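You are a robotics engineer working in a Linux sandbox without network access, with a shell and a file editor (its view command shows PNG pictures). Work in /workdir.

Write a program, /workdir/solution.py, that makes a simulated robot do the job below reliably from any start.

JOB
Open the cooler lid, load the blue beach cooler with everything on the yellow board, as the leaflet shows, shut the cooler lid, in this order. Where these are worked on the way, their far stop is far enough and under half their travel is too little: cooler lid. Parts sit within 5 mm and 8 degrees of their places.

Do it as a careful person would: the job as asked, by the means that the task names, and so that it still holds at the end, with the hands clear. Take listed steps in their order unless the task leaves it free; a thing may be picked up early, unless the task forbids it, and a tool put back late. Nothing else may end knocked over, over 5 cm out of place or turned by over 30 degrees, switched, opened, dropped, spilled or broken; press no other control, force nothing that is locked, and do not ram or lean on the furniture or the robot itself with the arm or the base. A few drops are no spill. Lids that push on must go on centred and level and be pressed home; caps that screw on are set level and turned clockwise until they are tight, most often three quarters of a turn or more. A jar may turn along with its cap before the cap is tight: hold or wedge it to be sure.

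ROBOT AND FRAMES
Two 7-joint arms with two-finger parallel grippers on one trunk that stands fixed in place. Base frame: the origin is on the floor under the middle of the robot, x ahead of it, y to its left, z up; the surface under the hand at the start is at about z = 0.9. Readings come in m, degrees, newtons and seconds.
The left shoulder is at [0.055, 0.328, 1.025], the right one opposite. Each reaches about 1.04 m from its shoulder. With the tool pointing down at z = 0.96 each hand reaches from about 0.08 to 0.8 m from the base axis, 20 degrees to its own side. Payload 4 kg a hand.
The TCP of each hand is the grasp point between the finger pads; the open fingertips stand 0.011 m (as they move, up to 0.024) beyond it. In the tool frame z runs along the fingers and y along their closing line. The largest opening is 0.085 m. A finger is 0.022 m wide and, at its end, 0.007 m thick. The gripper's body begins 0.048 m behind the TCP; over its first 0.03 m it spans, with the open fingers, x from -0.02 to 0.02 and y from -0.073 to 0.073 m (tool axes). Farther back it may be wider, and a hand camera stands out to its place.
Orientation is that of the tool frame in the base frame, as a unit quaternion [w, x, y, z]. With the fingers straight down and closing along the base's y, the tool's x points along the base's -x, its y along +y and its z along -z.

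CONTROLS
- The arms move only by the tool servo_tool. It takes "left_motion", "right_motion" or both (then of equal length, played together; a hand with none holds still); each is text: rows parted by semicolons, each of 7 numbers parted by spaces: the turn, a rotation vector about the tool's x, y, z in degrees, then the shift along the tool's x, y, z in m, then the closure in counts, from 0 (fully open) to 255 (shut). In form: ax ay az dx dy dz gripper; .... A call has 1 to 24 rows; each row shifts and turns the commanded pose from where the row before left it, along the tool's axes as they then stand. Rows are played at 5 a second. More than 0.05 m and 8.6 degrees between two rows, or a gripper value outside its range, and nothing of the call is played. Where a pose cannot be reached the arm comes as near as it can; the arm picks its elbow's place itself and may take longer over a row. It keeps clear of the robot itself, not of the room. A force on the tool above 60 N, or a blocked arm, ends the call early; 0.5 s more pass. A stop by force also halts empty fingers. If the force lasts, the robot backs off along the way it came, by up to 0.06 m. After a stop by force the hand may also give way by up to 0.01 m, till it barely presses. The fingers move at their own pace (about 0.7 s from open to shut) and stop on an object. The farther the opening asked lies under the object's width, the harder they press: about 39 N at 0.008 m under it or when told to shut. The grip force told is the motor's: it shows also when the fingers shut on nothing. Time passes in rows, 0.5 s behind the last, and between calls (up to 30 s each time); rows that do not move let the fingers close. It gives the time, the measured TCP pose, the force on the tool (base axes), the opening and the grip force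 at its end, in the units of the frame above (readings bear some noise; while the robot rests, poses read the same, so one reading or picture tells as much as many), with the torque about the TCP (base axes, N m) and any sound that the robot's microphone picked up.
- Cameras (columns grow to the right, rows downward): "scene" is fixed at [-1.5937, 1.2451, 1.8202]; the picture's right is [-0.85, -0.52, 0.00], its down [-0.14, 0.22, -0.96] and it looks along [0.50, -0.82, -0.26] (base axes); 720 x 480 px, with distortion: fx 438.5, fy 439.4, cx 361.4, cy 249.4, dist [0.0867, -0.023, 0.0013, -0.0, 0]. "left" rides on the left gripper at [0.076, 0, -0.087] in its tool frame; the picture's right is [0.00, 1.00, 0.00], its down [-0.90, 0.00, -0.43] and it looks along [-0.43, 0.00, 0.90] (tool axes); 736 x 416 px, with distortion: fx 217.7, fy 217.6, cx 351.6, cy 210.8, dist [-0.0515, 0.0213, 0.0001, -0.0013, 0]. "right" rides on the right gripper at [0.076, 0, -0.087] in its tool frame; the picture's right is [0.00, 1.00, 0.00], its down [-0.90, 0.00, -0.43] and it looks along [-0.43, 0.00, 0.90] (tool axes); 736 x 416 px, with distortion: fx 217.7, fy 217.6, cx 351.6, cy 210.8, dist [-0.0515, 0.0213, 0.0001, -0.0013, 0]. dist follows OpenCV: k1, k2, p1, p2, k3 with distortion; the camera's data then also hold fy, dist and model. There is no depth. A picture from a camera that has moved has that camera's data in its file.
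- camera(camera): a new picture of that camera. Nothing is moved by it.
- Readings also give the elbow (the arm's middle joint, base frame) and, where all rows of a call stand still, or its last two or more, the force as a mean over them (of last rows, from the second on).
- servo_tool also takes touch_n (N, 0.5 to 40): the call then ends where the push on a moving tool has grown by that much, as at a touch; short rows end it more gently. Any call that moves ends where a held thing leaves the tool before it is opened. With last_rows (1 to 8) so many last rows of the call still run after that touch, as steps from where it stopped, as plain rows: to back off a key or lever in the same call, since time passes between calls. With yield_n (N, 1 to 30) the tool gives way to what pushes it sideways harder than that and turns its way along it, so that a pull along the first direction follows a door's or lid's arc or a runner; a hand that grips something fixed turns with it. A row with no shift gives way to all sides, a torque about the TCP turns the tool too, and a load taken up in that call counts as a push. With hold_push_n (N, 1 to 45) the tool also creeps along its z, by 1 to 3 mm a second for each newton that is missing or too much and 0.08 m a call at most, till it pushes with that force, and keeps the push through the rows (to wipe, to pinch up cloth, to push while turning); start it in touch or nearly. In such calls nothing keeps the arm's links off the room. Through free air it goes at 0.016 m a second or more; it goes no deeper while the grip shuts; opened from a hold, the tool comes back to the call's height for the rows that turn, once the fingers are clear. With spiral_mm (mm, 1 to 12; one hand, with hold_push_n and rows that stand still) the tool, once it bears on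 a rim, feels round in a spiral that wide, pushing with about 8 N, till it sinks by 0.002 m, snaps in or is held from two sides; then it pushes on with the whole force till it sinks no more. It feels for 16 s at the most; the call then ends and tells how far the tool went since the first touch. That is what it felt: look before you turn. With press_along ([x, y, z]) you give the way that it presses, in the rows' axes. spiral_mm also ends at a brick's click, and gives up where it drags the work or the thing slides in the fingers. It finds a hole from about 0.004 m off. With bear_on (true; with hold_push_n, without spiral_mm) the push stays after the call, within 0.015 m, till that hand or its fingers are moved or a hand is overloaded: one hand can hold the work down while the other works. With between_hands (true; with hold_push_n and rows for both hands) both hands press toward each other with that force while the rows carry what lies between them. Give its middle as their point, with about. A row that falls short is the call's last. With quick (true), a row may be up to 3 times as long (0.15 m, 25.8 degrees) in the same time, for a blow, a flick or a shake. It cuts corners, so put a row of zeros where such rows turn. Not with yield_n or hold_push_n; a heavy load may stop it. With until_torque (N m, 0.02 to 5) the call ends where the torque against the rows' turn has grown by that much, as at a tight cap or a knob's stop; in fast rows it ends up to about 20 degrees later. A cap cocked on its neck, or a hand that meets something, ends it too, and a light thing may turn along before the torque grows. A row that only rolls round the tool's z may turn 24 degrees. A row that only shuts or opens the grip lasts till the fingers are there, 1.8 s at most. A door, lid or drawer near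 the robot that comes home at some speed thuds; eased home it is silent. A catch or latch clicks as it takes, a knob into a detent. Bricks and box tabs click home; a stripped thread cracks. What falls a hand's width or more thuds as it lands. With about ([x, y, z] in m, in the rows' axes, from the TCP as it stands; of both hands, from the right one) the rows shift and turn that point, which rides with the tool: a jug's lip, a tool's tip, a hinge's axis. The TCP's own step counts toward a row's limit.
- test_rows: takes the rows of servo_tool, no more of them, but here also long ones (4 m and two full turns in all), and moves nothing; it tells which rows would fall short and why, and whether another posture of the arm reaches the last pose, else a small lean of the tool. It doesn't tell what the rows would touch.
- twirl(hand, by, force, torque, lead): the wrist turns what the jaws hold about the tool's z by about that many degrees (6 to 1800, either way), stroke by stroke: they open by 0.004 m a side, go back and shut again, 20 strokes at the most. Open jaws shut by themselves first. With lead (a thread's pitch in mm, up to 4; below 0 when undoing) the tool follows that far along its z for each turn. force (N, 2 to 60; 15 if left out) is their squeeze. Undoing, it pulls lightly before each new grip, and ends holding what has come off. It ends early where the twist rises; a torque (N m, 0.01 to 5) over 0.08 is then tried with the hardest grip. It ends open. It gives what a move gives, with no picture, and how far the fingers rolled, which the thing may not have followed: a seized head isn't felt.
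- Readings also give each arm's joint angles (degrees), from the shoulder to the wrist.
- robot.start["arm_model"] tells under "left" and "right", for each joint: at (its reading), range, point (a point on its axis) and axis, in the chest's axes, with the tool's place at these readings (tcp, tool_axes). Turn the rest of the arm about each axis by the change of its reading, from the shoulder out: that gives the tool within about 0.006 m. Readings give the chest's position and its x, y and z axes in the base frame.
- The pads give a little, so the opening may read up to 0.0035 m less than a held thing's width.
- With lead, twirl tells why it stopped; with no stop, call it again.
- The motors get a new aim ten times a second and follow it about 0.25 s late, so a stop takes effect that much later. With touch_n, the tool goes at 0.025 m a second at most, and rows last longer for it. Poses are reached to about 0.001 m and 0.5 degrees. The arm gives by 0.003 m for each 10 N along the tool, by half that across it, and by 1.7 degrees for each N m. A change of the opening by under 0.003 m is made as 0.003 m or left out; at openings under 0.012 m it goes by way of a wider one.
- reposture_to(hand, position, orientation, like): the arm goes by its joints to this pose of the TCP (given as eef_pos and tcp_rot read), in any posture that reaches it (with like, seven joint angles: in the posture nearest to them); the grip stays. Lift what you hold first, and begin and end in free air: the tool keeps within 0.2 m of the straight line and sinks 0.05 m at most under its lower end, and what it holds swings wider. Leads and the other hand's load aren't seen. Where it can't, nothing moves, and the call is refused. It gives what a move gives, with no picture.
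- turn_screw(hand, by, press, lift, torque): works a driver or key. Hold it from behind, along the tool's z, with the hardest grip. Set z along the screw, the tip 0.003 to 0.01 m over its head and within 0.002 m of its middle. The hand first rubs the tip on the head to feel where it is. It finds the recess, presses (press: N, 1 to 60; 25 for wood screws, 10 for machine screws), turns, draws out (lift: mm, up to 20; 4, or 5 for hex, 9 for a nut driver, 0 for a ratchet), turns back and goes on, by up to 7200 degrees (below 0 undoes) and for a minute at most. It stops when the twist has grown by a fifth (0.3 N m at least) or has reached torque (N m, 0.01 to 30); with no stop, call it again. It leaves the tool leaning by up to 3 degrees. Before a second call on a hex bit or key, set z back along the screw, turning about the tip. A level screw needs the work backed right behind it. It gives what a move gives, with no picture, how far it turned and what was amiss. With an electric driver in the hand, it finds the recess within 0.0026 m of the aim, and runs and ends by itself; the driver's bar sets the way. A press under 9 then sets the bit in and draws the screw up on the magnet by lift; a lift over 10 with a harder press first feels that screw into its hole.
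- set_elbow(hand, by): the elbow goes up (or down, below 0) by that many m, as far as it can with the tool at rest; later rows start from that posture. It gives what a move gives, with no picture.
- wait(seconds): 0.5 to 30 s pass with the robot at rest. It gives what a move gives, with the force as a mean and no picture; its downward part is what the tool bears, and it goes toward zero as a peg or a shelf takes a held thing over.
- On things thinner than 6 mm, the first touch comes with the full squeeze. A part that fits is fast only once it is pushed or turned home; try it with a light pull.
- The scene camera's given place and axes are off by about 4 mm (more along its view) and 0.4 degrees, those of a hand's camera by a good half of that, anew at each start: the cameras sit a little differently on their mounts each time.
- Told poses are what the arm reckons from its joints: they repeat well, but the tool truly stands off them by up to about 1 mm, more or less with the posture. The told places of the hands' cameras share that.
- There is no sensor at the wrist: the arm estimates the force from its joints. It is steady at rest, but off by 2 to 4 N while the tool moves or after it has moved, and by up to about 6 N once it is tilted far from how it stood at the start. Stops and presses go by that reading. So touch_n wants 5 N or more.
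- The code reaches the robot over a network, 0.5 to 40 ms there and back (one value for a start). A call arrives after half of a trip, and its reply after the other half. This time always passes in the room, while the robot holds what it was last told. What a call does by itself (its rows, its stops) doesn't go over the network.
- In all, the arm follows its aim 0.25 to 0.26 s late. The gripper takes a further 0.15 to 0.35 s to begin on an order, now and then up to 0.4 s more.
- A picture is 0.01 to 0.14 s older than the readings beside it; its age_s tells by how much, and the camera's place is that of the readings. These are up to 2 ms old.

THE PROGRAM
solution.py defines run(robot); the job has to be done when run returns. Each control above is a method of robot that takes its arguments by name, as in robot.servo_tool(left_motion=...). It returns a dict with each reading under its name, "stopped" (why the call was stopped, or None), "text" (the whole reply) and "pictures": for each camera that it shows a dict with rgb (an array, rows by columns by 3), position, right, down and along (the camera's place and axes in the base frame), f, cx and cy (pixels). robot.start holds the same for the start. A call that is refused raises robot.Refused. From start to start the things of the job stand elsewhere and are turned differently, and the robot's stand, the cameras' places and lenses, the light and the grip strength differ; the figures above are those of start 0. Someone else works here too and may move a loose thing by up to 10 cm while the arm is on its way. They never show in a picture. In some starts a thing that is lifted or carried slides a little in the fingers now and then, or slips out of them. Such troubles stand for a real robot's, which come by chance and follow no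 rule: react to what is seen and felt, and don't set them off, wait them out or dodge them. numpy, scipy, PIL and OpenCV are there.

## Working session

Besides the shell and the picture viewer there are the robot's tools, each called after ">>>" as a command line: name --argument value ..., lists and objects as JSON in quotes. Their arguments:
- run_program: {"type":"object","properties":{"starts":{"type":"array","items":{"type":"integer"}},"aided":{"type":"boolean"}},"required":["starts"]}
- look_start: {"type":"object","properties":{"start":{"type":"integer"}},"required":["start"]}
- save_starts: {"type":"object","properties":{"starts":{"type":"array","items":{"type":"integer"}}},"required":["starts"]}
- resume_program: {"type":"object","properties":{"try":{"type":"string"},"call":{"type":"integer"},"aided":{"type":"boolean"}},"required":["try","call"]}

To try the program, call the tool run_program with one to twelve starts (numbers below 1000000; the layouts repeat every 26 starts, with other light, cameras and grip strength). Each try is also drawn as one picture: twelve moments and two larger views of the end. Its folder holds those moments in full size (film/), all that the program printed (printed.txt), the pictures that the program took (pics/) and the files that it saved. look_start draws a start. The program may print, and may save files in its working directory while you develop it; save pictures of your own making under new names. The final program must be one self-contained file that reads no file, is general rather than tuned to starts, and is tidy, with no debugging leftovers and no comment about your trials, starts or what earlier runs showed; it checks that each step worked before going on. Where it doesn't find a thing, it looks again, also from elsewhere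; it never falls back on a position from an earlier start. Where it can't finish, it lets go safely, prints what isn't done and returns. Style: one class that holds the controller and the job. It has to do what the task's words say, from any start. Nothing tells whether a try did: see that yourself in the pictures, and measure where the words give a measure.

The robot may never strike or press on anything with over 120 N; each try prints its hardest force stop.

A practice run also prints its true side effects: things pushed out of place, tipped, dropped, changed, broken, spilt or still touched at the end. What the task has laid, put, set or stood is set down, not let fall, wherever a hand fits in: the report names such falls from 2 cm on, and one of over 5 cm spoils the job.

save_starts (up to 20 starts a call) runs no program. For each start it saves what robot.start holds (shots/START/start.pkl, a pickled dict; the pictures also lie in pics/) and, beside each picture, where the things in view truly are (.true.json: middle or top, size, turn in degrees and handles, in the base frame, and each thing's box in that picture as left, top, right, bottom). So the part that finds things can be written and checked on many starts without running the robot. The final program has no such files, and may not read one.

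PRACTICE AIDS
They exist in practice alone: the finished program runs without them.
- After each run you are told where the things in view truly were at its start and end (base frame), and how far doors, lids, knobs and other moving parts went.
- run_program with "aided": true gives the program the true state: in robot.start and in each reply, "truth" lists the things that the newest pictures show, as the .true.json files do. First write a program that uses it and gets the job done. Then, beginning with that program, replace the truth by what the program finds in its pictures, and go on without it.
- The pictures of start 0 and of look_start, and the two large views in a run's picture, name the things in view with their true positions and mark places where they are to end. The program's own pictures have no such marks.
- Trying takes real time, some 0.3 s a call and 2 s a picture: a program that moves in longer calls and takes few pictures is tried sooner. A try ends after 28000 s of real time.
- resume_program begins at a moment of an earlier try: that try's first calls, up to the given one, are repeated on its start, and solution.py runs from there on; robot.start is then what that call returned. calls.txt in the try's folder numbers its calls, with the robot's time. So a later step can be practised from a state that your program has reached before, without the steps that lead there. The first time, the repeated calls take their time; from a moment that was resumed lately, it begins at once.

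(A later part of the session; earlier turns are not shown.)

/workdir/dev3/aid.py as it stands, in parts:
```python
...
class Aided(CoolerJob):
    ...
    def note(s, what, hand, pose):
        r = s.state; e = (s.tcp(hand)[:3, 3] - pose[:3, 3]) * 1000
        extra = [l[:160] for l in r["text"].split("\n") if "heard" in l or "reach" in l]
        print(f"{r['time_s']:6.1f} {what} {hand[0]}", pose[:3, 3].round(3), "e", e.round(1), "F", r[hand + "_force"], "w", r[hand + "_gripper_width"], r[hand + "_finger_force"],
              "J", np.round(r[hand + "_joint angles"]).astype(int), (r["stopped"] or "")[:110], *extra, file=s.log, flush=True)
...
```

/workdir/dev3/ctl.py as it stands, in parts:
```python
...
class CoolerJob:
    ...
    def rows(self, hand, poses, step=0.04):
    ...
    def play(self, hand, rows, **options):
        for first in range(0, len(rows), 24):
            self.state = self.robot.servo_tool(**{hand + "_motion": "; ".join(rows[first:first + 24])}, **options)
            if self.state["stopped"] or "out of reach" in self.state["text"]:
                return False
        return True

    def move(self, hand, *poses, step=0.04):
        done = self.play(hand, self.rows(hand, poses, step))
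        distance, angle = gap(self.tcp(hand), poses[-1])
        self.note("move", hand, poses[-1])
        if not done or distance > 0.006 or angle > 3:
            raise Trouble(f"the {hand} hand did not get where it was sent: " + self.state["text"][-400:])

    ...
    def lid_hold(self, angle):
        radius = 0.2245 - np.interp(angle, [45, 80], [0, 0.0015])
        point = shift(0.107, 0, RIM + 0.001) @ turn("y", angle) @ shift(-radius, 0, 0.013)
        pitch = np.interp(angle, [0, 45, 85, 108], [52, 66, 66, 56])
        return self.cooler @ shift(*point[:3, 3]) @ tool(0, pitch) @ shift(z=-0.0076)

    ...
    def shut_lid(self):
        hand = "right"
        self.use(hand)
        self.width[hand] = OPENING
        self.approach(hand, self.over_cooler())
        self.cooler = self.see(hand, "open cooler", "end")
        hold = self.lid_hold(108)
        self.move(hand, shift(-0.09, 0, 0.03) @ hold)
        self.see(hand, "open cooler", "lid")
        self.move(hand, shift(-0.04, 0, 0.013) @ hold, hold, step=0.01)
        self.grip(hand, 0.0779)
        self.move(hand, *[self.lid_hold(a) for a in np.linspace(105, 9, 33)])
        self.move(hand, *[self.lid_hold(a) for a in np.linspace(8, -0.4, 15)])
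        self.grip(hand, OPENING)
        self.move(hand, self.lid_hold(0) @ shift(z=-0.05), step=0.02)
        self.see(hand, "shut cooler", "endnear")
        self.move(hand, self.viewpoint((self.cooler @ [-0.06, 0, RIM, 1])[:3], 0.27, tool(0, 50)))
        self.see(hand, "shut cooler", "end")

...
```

>>> run_program --starts '[3,7,0,6]' --aided true

```text
start 3: the program ran to its end; ended at 471 s after 300 calls; force stops 0; side effects: cooler lid is still touched; picture: runs/017_start3/film.png
truly, at the start (base frame, m): cooler lid middle [0.703, -0.255, 1.078], turned to -0.0 degrees (shut 0.0, open 108.0); cooler insert middle [0.437, -0.173, 0.973], turned -90.0 degrees; warming stone middle [0.436, 0.007, 0.965], turned -90.0 degrees; warming stone middle [0.439, -0.353, 0.965], turned -90.0 degrees; yellow tortilla pack middle [0.439, -0.428, 0.965], turned -90.0 degrees; blue tortilla pack middle [0.435, 0.162, 0.965], turned -90.0 degrees; red tortilla pack middle [0.44, -0.508, 0.965], turned -90.0 degrees; green tortilla pack middle [0.436, 0.082, 0.965], turned -90.0 degrees; dial thermometer middle [0.345, -0.439, 0.928], turned -152.0 degrees; table marker middle [0.371, 0.205, 0.918], turned -46.0 degrees; cooler handle middle [0.607, -0.255, 1.0], turned to 112.0 degrees (shut 112.0, open 0.0); yellow parts board middle [0.437, -0.173, 0.922], turned -90.0 degrees; dial middle [0.64, 0.29, 0.948], turned to 0.0 degrees (shut 0.0, open 355.0); kitchen timer middle [0.64, 0.29, 0.917], turned -100.0 degrees; beach cooler middle [0.705, -0.255, 0.982], turned -90.0 degrees; middle drawer middle [0.469, -0.368, 0.754], slid to 0.0 (shut 0.0, open 0.38)
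truly, at the end (base frame, m): cooler lid middle [0.702, -0.254, 1.078], turned to -0.0 degrees (shut 0.0, open 108.0); warming stone middle [0.708, -0.144, 0.991], turned -90.0 degrees; yellow tortilla pack middle [0.706, -0.175, 0.991], turned -91.0 degrees; table marker middle [0.659, -0.253, 1.009], turned 90.0 degrees; cooler handle middle [0.606, -0.254, 1.0], turned to 112.0 degrees (shut 112.0, open 0.0); beach cooler middle [0.704, -0.254, 0.982], turned -90.0 degrees; yellow parts board middle [0.437, -0.173, 0.922], turned -90.0 degrees; tortilla middle [0.665, 0.05, 0.906], its own corners [[0.718, 0.005, 0.906], [0.71, 0.103, 0.906], [0.611, 0.095, 0.906], [0.62, -0.004, 0.906]], 100% lying open; white plate middle [0.665, 0.05, 0.91], turned -90.0 degrees; middle drawer middle [0.469, -0.368, 0.754], slid to 0.0 (shut 0.0, open 0.38)
truly, parts that move: cooler lid turns from 0 (shut) to 108 (open) degrees: -0 at the start, -0 to 108 on the way, -0 at the end; cooler handle turns from 112 (shut) to 0 (open) degrees: 112 at the start, 112 to 112 on the way, 112 at the end; dial turns from 0 (shut) to 355 (open) degrees: 0 at the start, 0 to 0 on the way, 0 at the end; middle drawer slides from 0 (shut) to 380 (open) mm: 0 at the start, 0 to 0 on the way, 0 at the end; press lever turns from 0 (shut) to 183 (open) degrees: 183 at the start, 183 to 183 on the way, 183 at the end; left drawer slides from 0 (shut) to 380 (open) mm: 0 at the start, 0 to 0 on the way, 0 at the end; right drawer slides from 0 (shut) to 380 (open) mm: 0 at the start, 0 to 0 on the way, 0 at the end
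74 OFF thermometer put down [ 1. -9. -0.] 0
FAIL 470.8 Trouble("the right hand did not get where it was sent: -5.7, [] [568, 502, 219, 113]

start 7: the program ran to its end; ended at 451 s after 285 calls; force stops 0; side effects: cooler lid is still touched; picture: runs/017_start7/film.png
truly, at the start (base frame, m): cooler lid middle [0.603, -0.055, 1.078], turned to -0.0 degrees (shut 0.0, open 108.0); cooler insert middle [0.336, -0.012, 0.973], turned -169.0 degrees; warming stone middle [0.332, 0.183, 0.965], turned -90.0 degrees; warming stone middle [0.335, -0.177, 0.965], turned -90.0 degrees; yellow tortilla pack middle [0.335, -0.252, 0.965], turned -90.0 degrees; blue tortilla pack middle [0.331, 0.338, 0.965], turned -90.0 degrees; red tortilla pack middle [0.336, -0.332, 0.965], turned -90.0 degrees; green tortilla pack middle [0.332, 0.258, 0.965], turned -90.0 degrees; dial thermometer middle [0.263, -0.43, 0.928], turned -153.0 degrees; table marker middle [0.234, 0.331, 0.923], turned -58.0 degrees; dial middle [0.54, 0.49, 0.948], turned to 0.0 degrees (shut 0.0, open 355.0); tortilla middle [0.565, 0.25, 0.906], its own corners [[0.618, 0.205, 0.906], [0.61, 0.303, 0.906], [0.511, 0.295, 0.906], [0.52, 0.196, 0.906]], 100% lying open; white plate middle [0.565, 0.25, 0.91], turned -90.0 degrees; kitchen timer middle [0.54, 0.49, 0.917], turned -100.0 degrees; cooler handle middle [0.507, -0.055, 1.0], turned to 112.0 degrees (shut 112.0, open 0.0); press lever middle [0.659, -0.309, 0.939], turned to 183.0 degrees (shut 0.0, open 183.0)
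truly, at the end (base frame, m): cooler lid middle [0.608, -0.052, 1.078], turned to -0.0 degrees (shut 0.0, open 108.0); yellow tortilla pack middle [0.613, 0.028, 0.991], turned -91.0 degrees; blue tortilla pack middle [0.611, -0.017, 0.991], turned -91.0 degrees; red tortilla pack middle [0.61, -0.086, 0.991], turned -91.0 degrees; table marker middle [0.563, -0.051, 1.009], turned 88.0 degrees; cooler handle middle [0.512, -0.051, 1.0], turned to 112.0 degrees (shut 112.0, open 0.0); beach cooler middle [0.61, -0.052, 0.982], turned -91.0 degrees; yellow parts board middle [0.334, 0.003, 0.922], turned -90.0 degrees; press lever middle [0.659, -0.309, 0.939], turned to 183.0 degrees (shut 0.0, open 183.0); tortilla middle [0.565, 0.25, 0.906], its own corners [[0.618, 0.205, 0.906], [0.61, 0.303, 0.906], [0.511, 0.295, 0.906], [0.52, 0.196, 0.906]], 100% lying open; white plate middle [0.565, 0.25, 0.91], turned -90.0 degrees; middle drawer middle [0.369, -0.168, 0.754], slid to 0.0 (shut 0.0, open 0.38); dial middle [0.54, 0.49, 0.948], turned to 0.0 degrees (shut 0.0, open 355.0)
truly, parts that move: cooler lid turns from 0 (shut) to 108 (open) degrees: -0 at the start, -0 to 108 on the way, -0 at the end; dial turns from 0 (shut) to 355 (open) degrees: 0 at the start, 0 to 0 on the way, 0 at the end; cooler handle turns from 112 (shut) to 0 (open) degrees: 112 at the start, 112 to 112 on the way, 112 at the end; press lever turns from 0 (shut) to 183 (open) degrees: 183 at the start, 183 to 183 on the way, 183 at the end; middle drawer slides from 0 (shut) to 380 (open) mm: 0 at the start, 0 to 0 on the way, 0 at the end; left drawer slides from 0 (shut) to 380 (open) mm: 0 at the start, 0 to 0 on the way, 0 at the end; right drawer slides from 0 (shut) to 380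 (open) mm: 0 at the start, 0 to 0 on the way, 0 at the end
FAIL 450.9 Trouble("the right hand did not get where it was sent:  [7.2 [] [568, 502, 219, 113]

start 0: the program ran to its end; ended at 382 s after 256 calls; force stops 0; side effects: none; picture: runs/017_start0/film.png
truly, at the start (base frame, m): cooler lid middle [0.603, -0.255, 1.078], turned to -0.0 degrees (shut 0.0, open 108.0); cooler insert middle [0.35, -0.246, 0.973], turned 170.0 degrees; warming stone middle [0.34, -0.01, 0.965], turned -90.0 degrees; warming stone middle [0.34, -0.37, 0.965], turned -90.0 degrees; yellow tortilla pack middle [0.34, -0.445, 0.965], turned -90.0 degrees; blue tortilla pack middle [0.34, 0.145, 0.965], turned -90.0 degrees; red tortilla pack middle [0.34, -0.525, 0.965], turned -90.0 degrees; green tortilla pack middle [0.34, 0.065, 0.965], turned -90.0 degrees; dial thermometer middle [0.258, -0.612, 0.928], turned -63.0 degrees; table marker middle [0.438, 0.163, 0.922], turned 99.0 degrees; cooler handle middle [0.507, -0.255, 1.0], turned to 112.0 degrees (shut 112.0, open 0.0); dial middle [0.54, 0.29, 0.948], turned to 0.0 degrees (shut 0.0, open 355.0); yellow parts board middle [0.34, -0.19, 0.922], turned -90.0 degrees; kitchen timer middle [0.54, 0.29, 0.917], turned -100.0 degrees; beach cooler middle [0.605, -0.255, 0.982], turned -90.0 degrees; middle drawer middle [0.369, -0.368, 0.754], slid to 0.0 (shut 0.0, open 0.38)
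truly, at the end (base frame, m): cooler lid middle [0.758, -0.253, 1.166], turned to 108.0 degrees (shut 0.0, open 108.0); cooler insert middle [0.604, -0.254, 0.979], turned 90.0 degrees; warming stone middle [0.604, -0.143, 0.991], turned -90.0 degrees; warming stone middle [0.604, -0.363, 0.991], turned -90.0 degrees; yellow tortilla pack middle [0.604, -0.175, 0.991], turned -90.0 degrees; blue tortilla pack middle [0.604, -0.22, 0.991], turned -90.0 degrees; red tortilla pack middle [0.602, -0.288, 0.991], turned -90.0 degrees; green tortilla pack middle [0.6, -0.332, 0.991], turned -90.0 degrees; dial thermometer middle [0.651, -0.254, 1.002], turned 56.0 degrees; table marker middle [0.226, -0.115, 0.918], turned 109.0 degrees; yellow parts board middle [0.34, -0.19, 0.922], turned -90.0 degrees; cooler handle middle [0.508, -0.254, 1.0], turned to 112.0 degrees (shut 112.0, open 0.0); tortilla middle [0.565, 0.05, 0.906], its own corners [[0.618, 0.005, 0.906], [0.61, 0.103, 0.906], [0.511, 0.095, 0.906], [0.52, -0.004, 0.906]], 100% lying open; white plate middle [0.565, 0.05, 0.91], turned -90.0 degrees; beach cooler middle [0.606, -0.254, 0.982], turned -90.0 degrees; left drawer middle [0.369, 0.105, 0.754], slid to 0.0 (shut 0.0, open 0.38)
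truly, parts that move: cooler lid turns from 0 (shut) to 108 (open) degrees: -0 at the start, -0 to 108 on the way, 108 at the end; cooler handle turns from 112 (shut) to 0 (open) degrees: 112 at the start, 112 to 112 on the way, 112 at the end; dial turns from 0 (shut) to 355 (open) degrees: 0 at the start, 0 to 0 on the way, 0 at the end; middle drawer slides from 0 (shut) to 380 (open) mm: 0 at the start, 0 to 0 on the way, 0 at the end; press lever turns from 0 (shut) to 183 (open) degrees: 183 at the start, 183 to 183 on the way, 183 at the end; right drawer slides from 0 (shut) to 380 (open) mm: 0 at the start, 0 to 0 on the way, 0 at the end; left drawer slides from 0 (shut) to 380 (open) mm: 0 at the start, 0 to 0 on the way, 0 at the end; kitchen scale tare button slides from 0 (shut) to 2 (open) mm: -0 at the start, -0 to -0 on the way, -0 at the end
96 OFF insert hover [-1.  1. -7.] 0
164 OFF right stone hover [-0.  0. -4.] 0
251 OFF green pack hover [-1.  2. -3.] 0
FAIL 381.9 Trouble("the left hand did not get where it was sent: rce: 0 ['stopped in row 13 (left hand): the held thing left the tool; the commanded pose is now the measured one'] [568, 501, 444, 425, 385, 113]

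start 6: the program ran to its end; ended at 464 s after 301 calls; force stops 0; side effects: cooler lid is still touched; picture: runs/017_start6/film.png
truly, at the start (base frame, m): cooler lid middle [0.603, -0.205, 1.078], turned to -0.0 degrees (shut 0.0, open 108.0); cooler insert middle [0.324, -0.159, 0.973], turned 92.0 degrees; warming stone middle [0.34, 0.04, 0.965], turned -90.0 degrees; warming stone middle [0.34, -0.32, 0.965], turned -90.0 degrees; yellow tortilla pack middle [0.34, -0.395, 0.965], turned -90.0 degrees; blue tortilla pack middle [0.34, 0.195, 0.965], turned -90.0 degrees; red tortilla pack middle [0.34, -0.475, 0.965], turned -90.0 degrees; green tortilla pack middle [0.34, 0.115, 0.965], turned -90.0 degrees; dial thermometer middle [0.247, -0.479, 0.928], turned -22.0 degrees; table marker middle [0.4, 0.283, 0.918], turned 87.0 degrees; cooler handle middle [0.507, -0.205, 1.0], turned to 112.0 degrees (shut 112.0, open 0.0); dial middle [0.54, 0.34, 0.948], turned to 0.0 degrees (shut 0.0, open 355.0); kitchen timer middle [0.54, 0.34, 0.917], turned -100.0 degrees; yellow parts board middle [0.34, -0.14, 0.922], turned -90.0 degrees; beach cooler middle [0.605, -0.205, 0.982], turned -90.0 degrees; press lever middle [0.659, -0.459, 0.939], turned to 183.0 degrees (shut 0.0, open 183.0)
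truly, at the end (base frame, m): cooler lid middle [0.611, -0.199, 1.078], turned to -0.0 degrees (shut 0.0, open 108.0); table marker middle [0.565, -0.198, 1.009], turned 89.0 degrees; cooler handle middle [0.514, -0.198, 1.0], turned to 112.0 degrees (shut 112.0, open 0.0); beach cooler middle [0.612, -0.199, 0.982], turned -91.0 degrees; yellow parts board middle [0.34, -0.14, 0.922], turned -90.0 degrees; tortilla middle [0.565, 0.1, 0.906], its own corners [[0.618, 0.055, 0.906], [0.61, 0.153, 0.906], [0.511, 0.145, 0.906], [0.52, 0.046, 0.906]], 100% lying open; white plate middle [0.565, 0.1, 0.91], turned -90.0 degrees; middle drawer middle [0.369, -0.318, 0.754], slid to 0.0 (shut 0.0, open 0.38)
truly, parts that move: cooler lid turns from 0 (shut) to 108 (open) degrees: -0 at the start, -0 to 108 on the way, -0 at the end; cooler handle turns from 112 (shut) to 0 (open) degrees: 112 at the start, 112 to 112 on the way, 112 at the end; dial turns from 0 (shut) to 355 (open) degrees: 0 at the start, 0 to 0 on the way, 0 at the end; press lever turns from 0 (shut) to 183 (open) degrees: 183 at the start, 183 to 183 on the way, 183 at the end; middle drawer slides from 0 (shut) to 380 (open) mm: 0 at the start, 0 to 0 on the way, 0 at the end; right drawer slides from 0 (shut) to 380 (open) mm: 0 at the start, 0 to 0 on the way, 0 at the end; left drawer slides from 0 (shut) to 380 (open) mm: 0 at the start, 0 to 0 on the way, 0 at the end; kitchen scale tare button slides from 0 (shut) to 2 (open) mm: -0 at the start, -0 to -0 on the way, -0 at the end
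FAIL 463.7 Trouble("the right hand did not get where it was sent: orce: [] [568, 502, 219, 113]
```

```bash
cd /workdir; for s in 3 7 6; do echo == $s; tail -6 runs/017_start$s/log.txt | cut -c1-260; done; echo == 0; grep -n "##" runs/017_start0/log.txt | cut -c1-200; tail -8 runs/017_start0/log.txt | cut -c1-260
```

```text
== 3
 455.6 move r [ 0.799 -0.255  1.308] e [ 0.1 -0.4 -1.3] F [-0.2, 0.5, -1.1] w 0.0852 0.1 J [ 27  28  38  50 -20  51   3] 
       see open cooler lid [([0.707, -0.255, 0.982], -90.0, 0)]
 458.4 move r [ 0.889 -0.255  1.278] e [-0.6  1.3  0.6] F [-0.7, -1.6, -0.5] w 0.0852 0.0 J [ 15  43  34  26 -26  58   1] 
 459.7 grip r [ 0.888 -0.256  1.28 ] e [0. 0. 0.] F [-2.9, -2.0, 0.1] w 0.08 20.3 J [ 16  43  35  27 -26  57   1] 
 467.3 move r [ 0.588 -0.255  1.118] e [ 2.8 -0.2  1.2] F [6.9, -4.7, -2.2] w 0.08 20.2 J [106   6  99 119  12   7 -21] 
 470.8 move r [ 0.583 -0.255  1.082] e [-0.1  1.1  7.6] F [-5.7, -4.5, 16.6] w 0.08 20.6 J [ 90   7  83 120  11   7 -21]  heard: click
== 7
 435.3 move r [ 0.706 -0.054  1.308] e [ 0.3  0.3 -0.8] F [2.6, 2.1, -0.2] w 0.0851 0.1 J [ 25  26 -21  51  49  64 -47] 
       see open cooler lid [([0.614, -0.051, 0.982], -91.0, 0)]
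 438.0 move r [ 0.796 -0.054  1.278] e [-0.3 -0.7 -0.2] F [3.9, 0.9, -0.1] w 0.0851 0.0 J [ 23  39 -22  36  49  63 -41] 
 439.7 grip r [ 0.795 -0.054  1.279] e [0. 0. 0.] F [1.8, 5.1, -1.4] w 0.08 17.2 J [ 23  39 -22  35  49  63 -41] 
 447.3 move r [ 0.495 -0.049  1.118] e [ 4.4 -0.9 -1.4] F [9.9, 2.8, -1.6] w 0.08 17.6 J [  41    9  -18  109   70   52 -101] 
 450.9 move r [ 0.49  -0.049  1.082] e [ 1.3 -2.2 10.3] F [7.2, -1.8, 16.7] w 0.08 17.5 J [  41   10  -18  111   68   51 -102]  heard: click
== 6
 448.2 move r [ 0.71  -0.203  1.308] e [-0.1  0.5 -2. ] F [1.5, 0.3, 3.2] w 0.0848 0.1 J [  8  15 -15  66  30  49 -32] 
       see open cooler lid [([0.618, -0.2, 0.982], -91.0, 0)]
 451.0 move r [ 0.8   -0.203  1.278] e [ 0.3 -0.  -0. ] F [1.2, 0.3, 3.4] w 0.0848 0.2 J [  7  28 -17  53  32  49 -29] 
 452.4 grip r [ 0.8   -0.205  1.279] e [0. 0. 0.] F [0.2, -1.1, 2.6] w 0.08 20.8 J [  7  28 -17  53  32  48 -29] 
 460.1 move r [ 0.499 -0.198  1.118] e [3.9 0.1 0.4] F [11.1, -0.9, 0.8] w 0.08 20.6 J [ 17  -6 -16 124  67  29 -87] 
 463.7 move r [ 0.494 -0.198  1.082] e [-0.7  0.5 10.1] F [8.1, -3.3, 18.4] w 0.08 21.1 J [ 17  -5 -17 126  68  29 -90]  heard: click
== 0
22:   ## thermometer at -0.102 -0.432 0.928 0.45
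25:   ## pin grasp 0.38 [0.0064 0.0059] [ 0.32 -0.06 -0.94] -83 30
27:   ## pin grasp 0.38 [0.0064 0.0059] [ 0.32 -0.06 -0.94] -83 30
30:   ## pin grasp 0.38 [0.0064 0.0059] [ 0.32 -0.06 -0.94] -83 30
38:   ## inhand thermometer held [-0.2 -0.1  0.4] 0
46:   ## inhand thermometer put down [-1.   2.  -0.5] 0
62:   ## inhand insert held [ 0.2 -0.2 -0.2] 0
66:   ## inhand insert hover [-0.8  0.8 -7.1] 0
86:   ## inhand left stone held [ 0.1  0.1 -0.1] 0
90:   ## inhand left stone hover [ 0.5  1.  -0.1] 0
110:   ## inhand right stone held [-0.2 -0.2  0.2] 0
114:   ## inhand right stone hover [-0.3  0.3 -4.4] 0
136:   ## inhand yellow pack held [0.2 0.  0.2] 1
140:   ## inhand yellow pack hover [-0.3  0.4  0.3] -1
159:   ## inhand blue pack held [ 0.9 -0.2 -0.3] 0
163:   ## inhand blue pack hover [ 0.1  0.9 -0.5] 0
182:   ## inhand green pack held [ 0.7  0.5 -0.4] 0
186:   ## inhand green pack hover [-1.1  2.  -3.4] 0
205:   ## inhand red pack held [-0.   0.9 -0.3] 1
209:   ## inhand red pack hover [-0.9  0.6 -0.6] 1
222:   ## pin grasp -0.2 [0.0051 0.0367] [-0.    0.21 -0.98] 52 -123
224:   ## pin grasp -0.2 [0.0051 0.0367] [-0.    0.21 -0.98] 52 -123
227:   ## pin grasp -0.2 [0.0051 0.0367] [-0.    0.21 -0.98] 52 -123
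235:   ## inhand thermometer held [ 0.4  0.5 -0.7] 0
243:   ## inhand thermometer put down [ 1.1 -0.9 -0.5] 0
259:   ## inhand thermometer held2 [-0.7  0.6 -0.5] 0
262:   ## inhand thermometer high [-0.   1.1 -1. ] 0
265:   ## inhand thermometer hover [-0.1  0.8 -0.9] 0
268:   ## inhand thermometer in [ 0.3  1.3 -0.4] 0
273:   ## inhand thermometer left in [-1.  0.  3.] 0
285:   ## pin grasp -0.12 [0.006  0.0264] [-0.42 -0.06 -0.91] 24 -26
287:   ## pin grasp -0.12 [0.006  0.0264] [-0.42 -0.06 -0.91] 24 -26
290:   ## pin grasp -0.12 [0.006  0.0264] [-0.42 -0.06 -0.91] 24 -26
298:   ## inhand marker held [ 0.3 -0.6 -0.4] 0
 374.3 feel l [0.438 0.164 0.944] e [-0.1  0.3 -0.1] F [0.3, 0.0, 0.6] w 0.0156 0.1 J [  8  37 -13  80  -4  86 -27] 
 375.4 grip l [0.439 0.164 0.944] e [0. 0. 0.] F [0.2, -0.3, 0.7] w 0.006 37.4 J [  9  37 -13  80  -4  86 -28] 
 376.7 move l [0.455 0.166 0.981] e [-0.3  1.1  0.2] F [-1.4, 0.5, -2.1] w 0.006 37.1 J [  8  37 -13  73  -4  93 -28] 
 377.8 move l [0.5   0.174 1.081] e [ 0.3 -0.8  0.5] F [-1.9, -2.3, -0.5] w 0.006 37.1 J [  9  41 -12  47  -4 115 -28] 
 378.5 move l [0.501 0.173 1.081] e [-0.2  0.1 -0.6] F [-1.9, -2.1, -0.3] w 0.006 37.0 J [  9  41 -12  47  -4 115 -28] 
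   ## inhand marker held [ 0.3 -0.6 -0.4] 0
       see marker held [([0.501, 0.173, 1.058], 96.0, 115)]
 381.9 move l [ 0.337 -0.086  1.079] e [0.3 0.2 0.6] F [1.3, 0.6, -1.5] w 0.0 31.1 J [ 38  29 -33  66  15  88  15] stopped in row 13 (left hand): the held thing left the tool; the commanded pose is now the measured one heard: thud
```

```bash
cd /workdir; python3 - <<'EOF'
s=open('dev3/ctl.py').read()
a='''        self.move(hand, *[self.lid_hold(a) for a in np.linspace(105, 9, 33)])
        self.move(hand, *[self.lid_hold(a) for a in np.linspace(8, -0.4, 15)])
'''
b='''        self.play(hand, self.rows(hand, [self.lid_hold(a) for a in np.linspace(105, 9, 33)]))
        for angle in np.arange(7, -4, -1.0):
            self.play(hand, self.rows(hand, [self.lid_hold(angle)]))
            self.note("lid", hand, self.lid_hold(angle))
            if "click" in self.state["text"] or self.state[hand + "_force"][2] > 30:
                break
'''
assert a in s
s=s.replace(a,b)
open('dev3/ctl.py','w').write(s)
EOF
cat dev3/ctl.py dev3/aid.py > solution.py; sed -n 5,16p runs/017_start6/log.txt | cut -c1-200; grep "see open cooler" runs/017_start6/log.txt | cut -c1-100
```

```text
  23.1 move r [ 0.36 -0.28  1.26] e [-0.4  0.  -0.4] F [1.4, 0.2, -0.1] w 0.0852 0.0 J [ -3 -13 -11  81   0  92  -8] 
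  24.5 move r [ 0.36 -0.2   1.27] e [ 0.3 -0.2 -0.5] F [1.8, 0.2, 0.5] w 0.0852 0.1 J [ -6 -27 -27  97   4  66 -22] 
       see shut cooler far [([0.605, -0.205, 0.982], -90.0, 0)]
  25.7 move r [ 0.397 -0.205  1.164] e [ 0.2 -0.   1. ] F [1.5, 0.9, 1.3] w 0.0852 0.0 J [-10 -28 -31 120   6  38 -28] 
       see shut cooler mid [([0.605, -0.205, 0.982], -90.0, 0)]
  26.6 move r [ 0.442 -0.205  1.114] e [ 0.5  0.3 -1.4] F [0.6, 1.6, 1.1] w 0.0852 0.1 J [-24 -21 -43 127  12  20 -34] 
       see shut cooler near [([0.605, -0.205, 0.982], -90.0, 0)]
  28.2 move r [ 0.482 -0.205  1.084] e [0.6 0.2 1.1] F [0.8, -0.2, 3.1] w 0.0852 0.1 J [-44 -16 -61 128  18  11 -39] 
  29.5 grip r [ 0.482 -0.205  1.085] e [0. 0. 0.] F [-2.9, -1.1, 6.4] w 0.08 19.2 J [-44 -16 -61 128  18  12 -39] 
  37.7 move r [ 0.78  -0.205  1.281] e [-1.4 -0.6  4.8] F [0.0, 0.4, 6.8] w 0.08 20.4 J [-147  -26 -142   60  -16   42    0] 
  39.7 grip r [ 0.778 -0.206  1.286] e [0. 0. 0.] F [0.8, 0.7, 3.3] w 0.0852 0.0 J [-147  -25 -142   61  -15   40    0] 
  41.8 move r [ 0.54  -0.205  1.175] e [-1.   0.8  1.8] F [1.5, -0.4, 1.5] w 0.0852 0.0 J [-130  -11 -137   77   -3   70   -9] 
       see open cooler mid [([0.618, -0.2, 0.982], -91.0, 0)]
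       see open cooler hover insert [([0.618, -0.2, 0.982], -91.0, 0)]
       see open cooler after insert [([0.618, -0.2, 0.982], -91.0, 0)]
       see open cooler after left stone [([0.618, -0.2, 0.982], -91.0, 0)]
       see open cooler after right stone [([0.618, -0.2, 0.982], -91.0, 0)]
       see open cooler after yellow pack [([0.618, -0.2, 0.982], -91.0, 0)]
       see open cooler after blue pack [([0.618, -0.2, 0.982], -91.0, 0)]
       see open cooler after green pack [([0.618, -0.2, 0.982], -91.0, 0)]
       see open cooler after red pack [([0.618, -0.2, 0.982], -91.0, 0)]
       see open cooler after thermometer [([0.618, -0.2, 0.982], -91.0, 0)]
       see open cooler after marker [([0.618, -0.2, 0.982], -91.0, 0)]
       see open cooler end [([0.618, -0.2, 0.982], -91.0, 0)]
       see open cooler lid [([0.618, -0.2, 0.982], -91.0, 0)]
```

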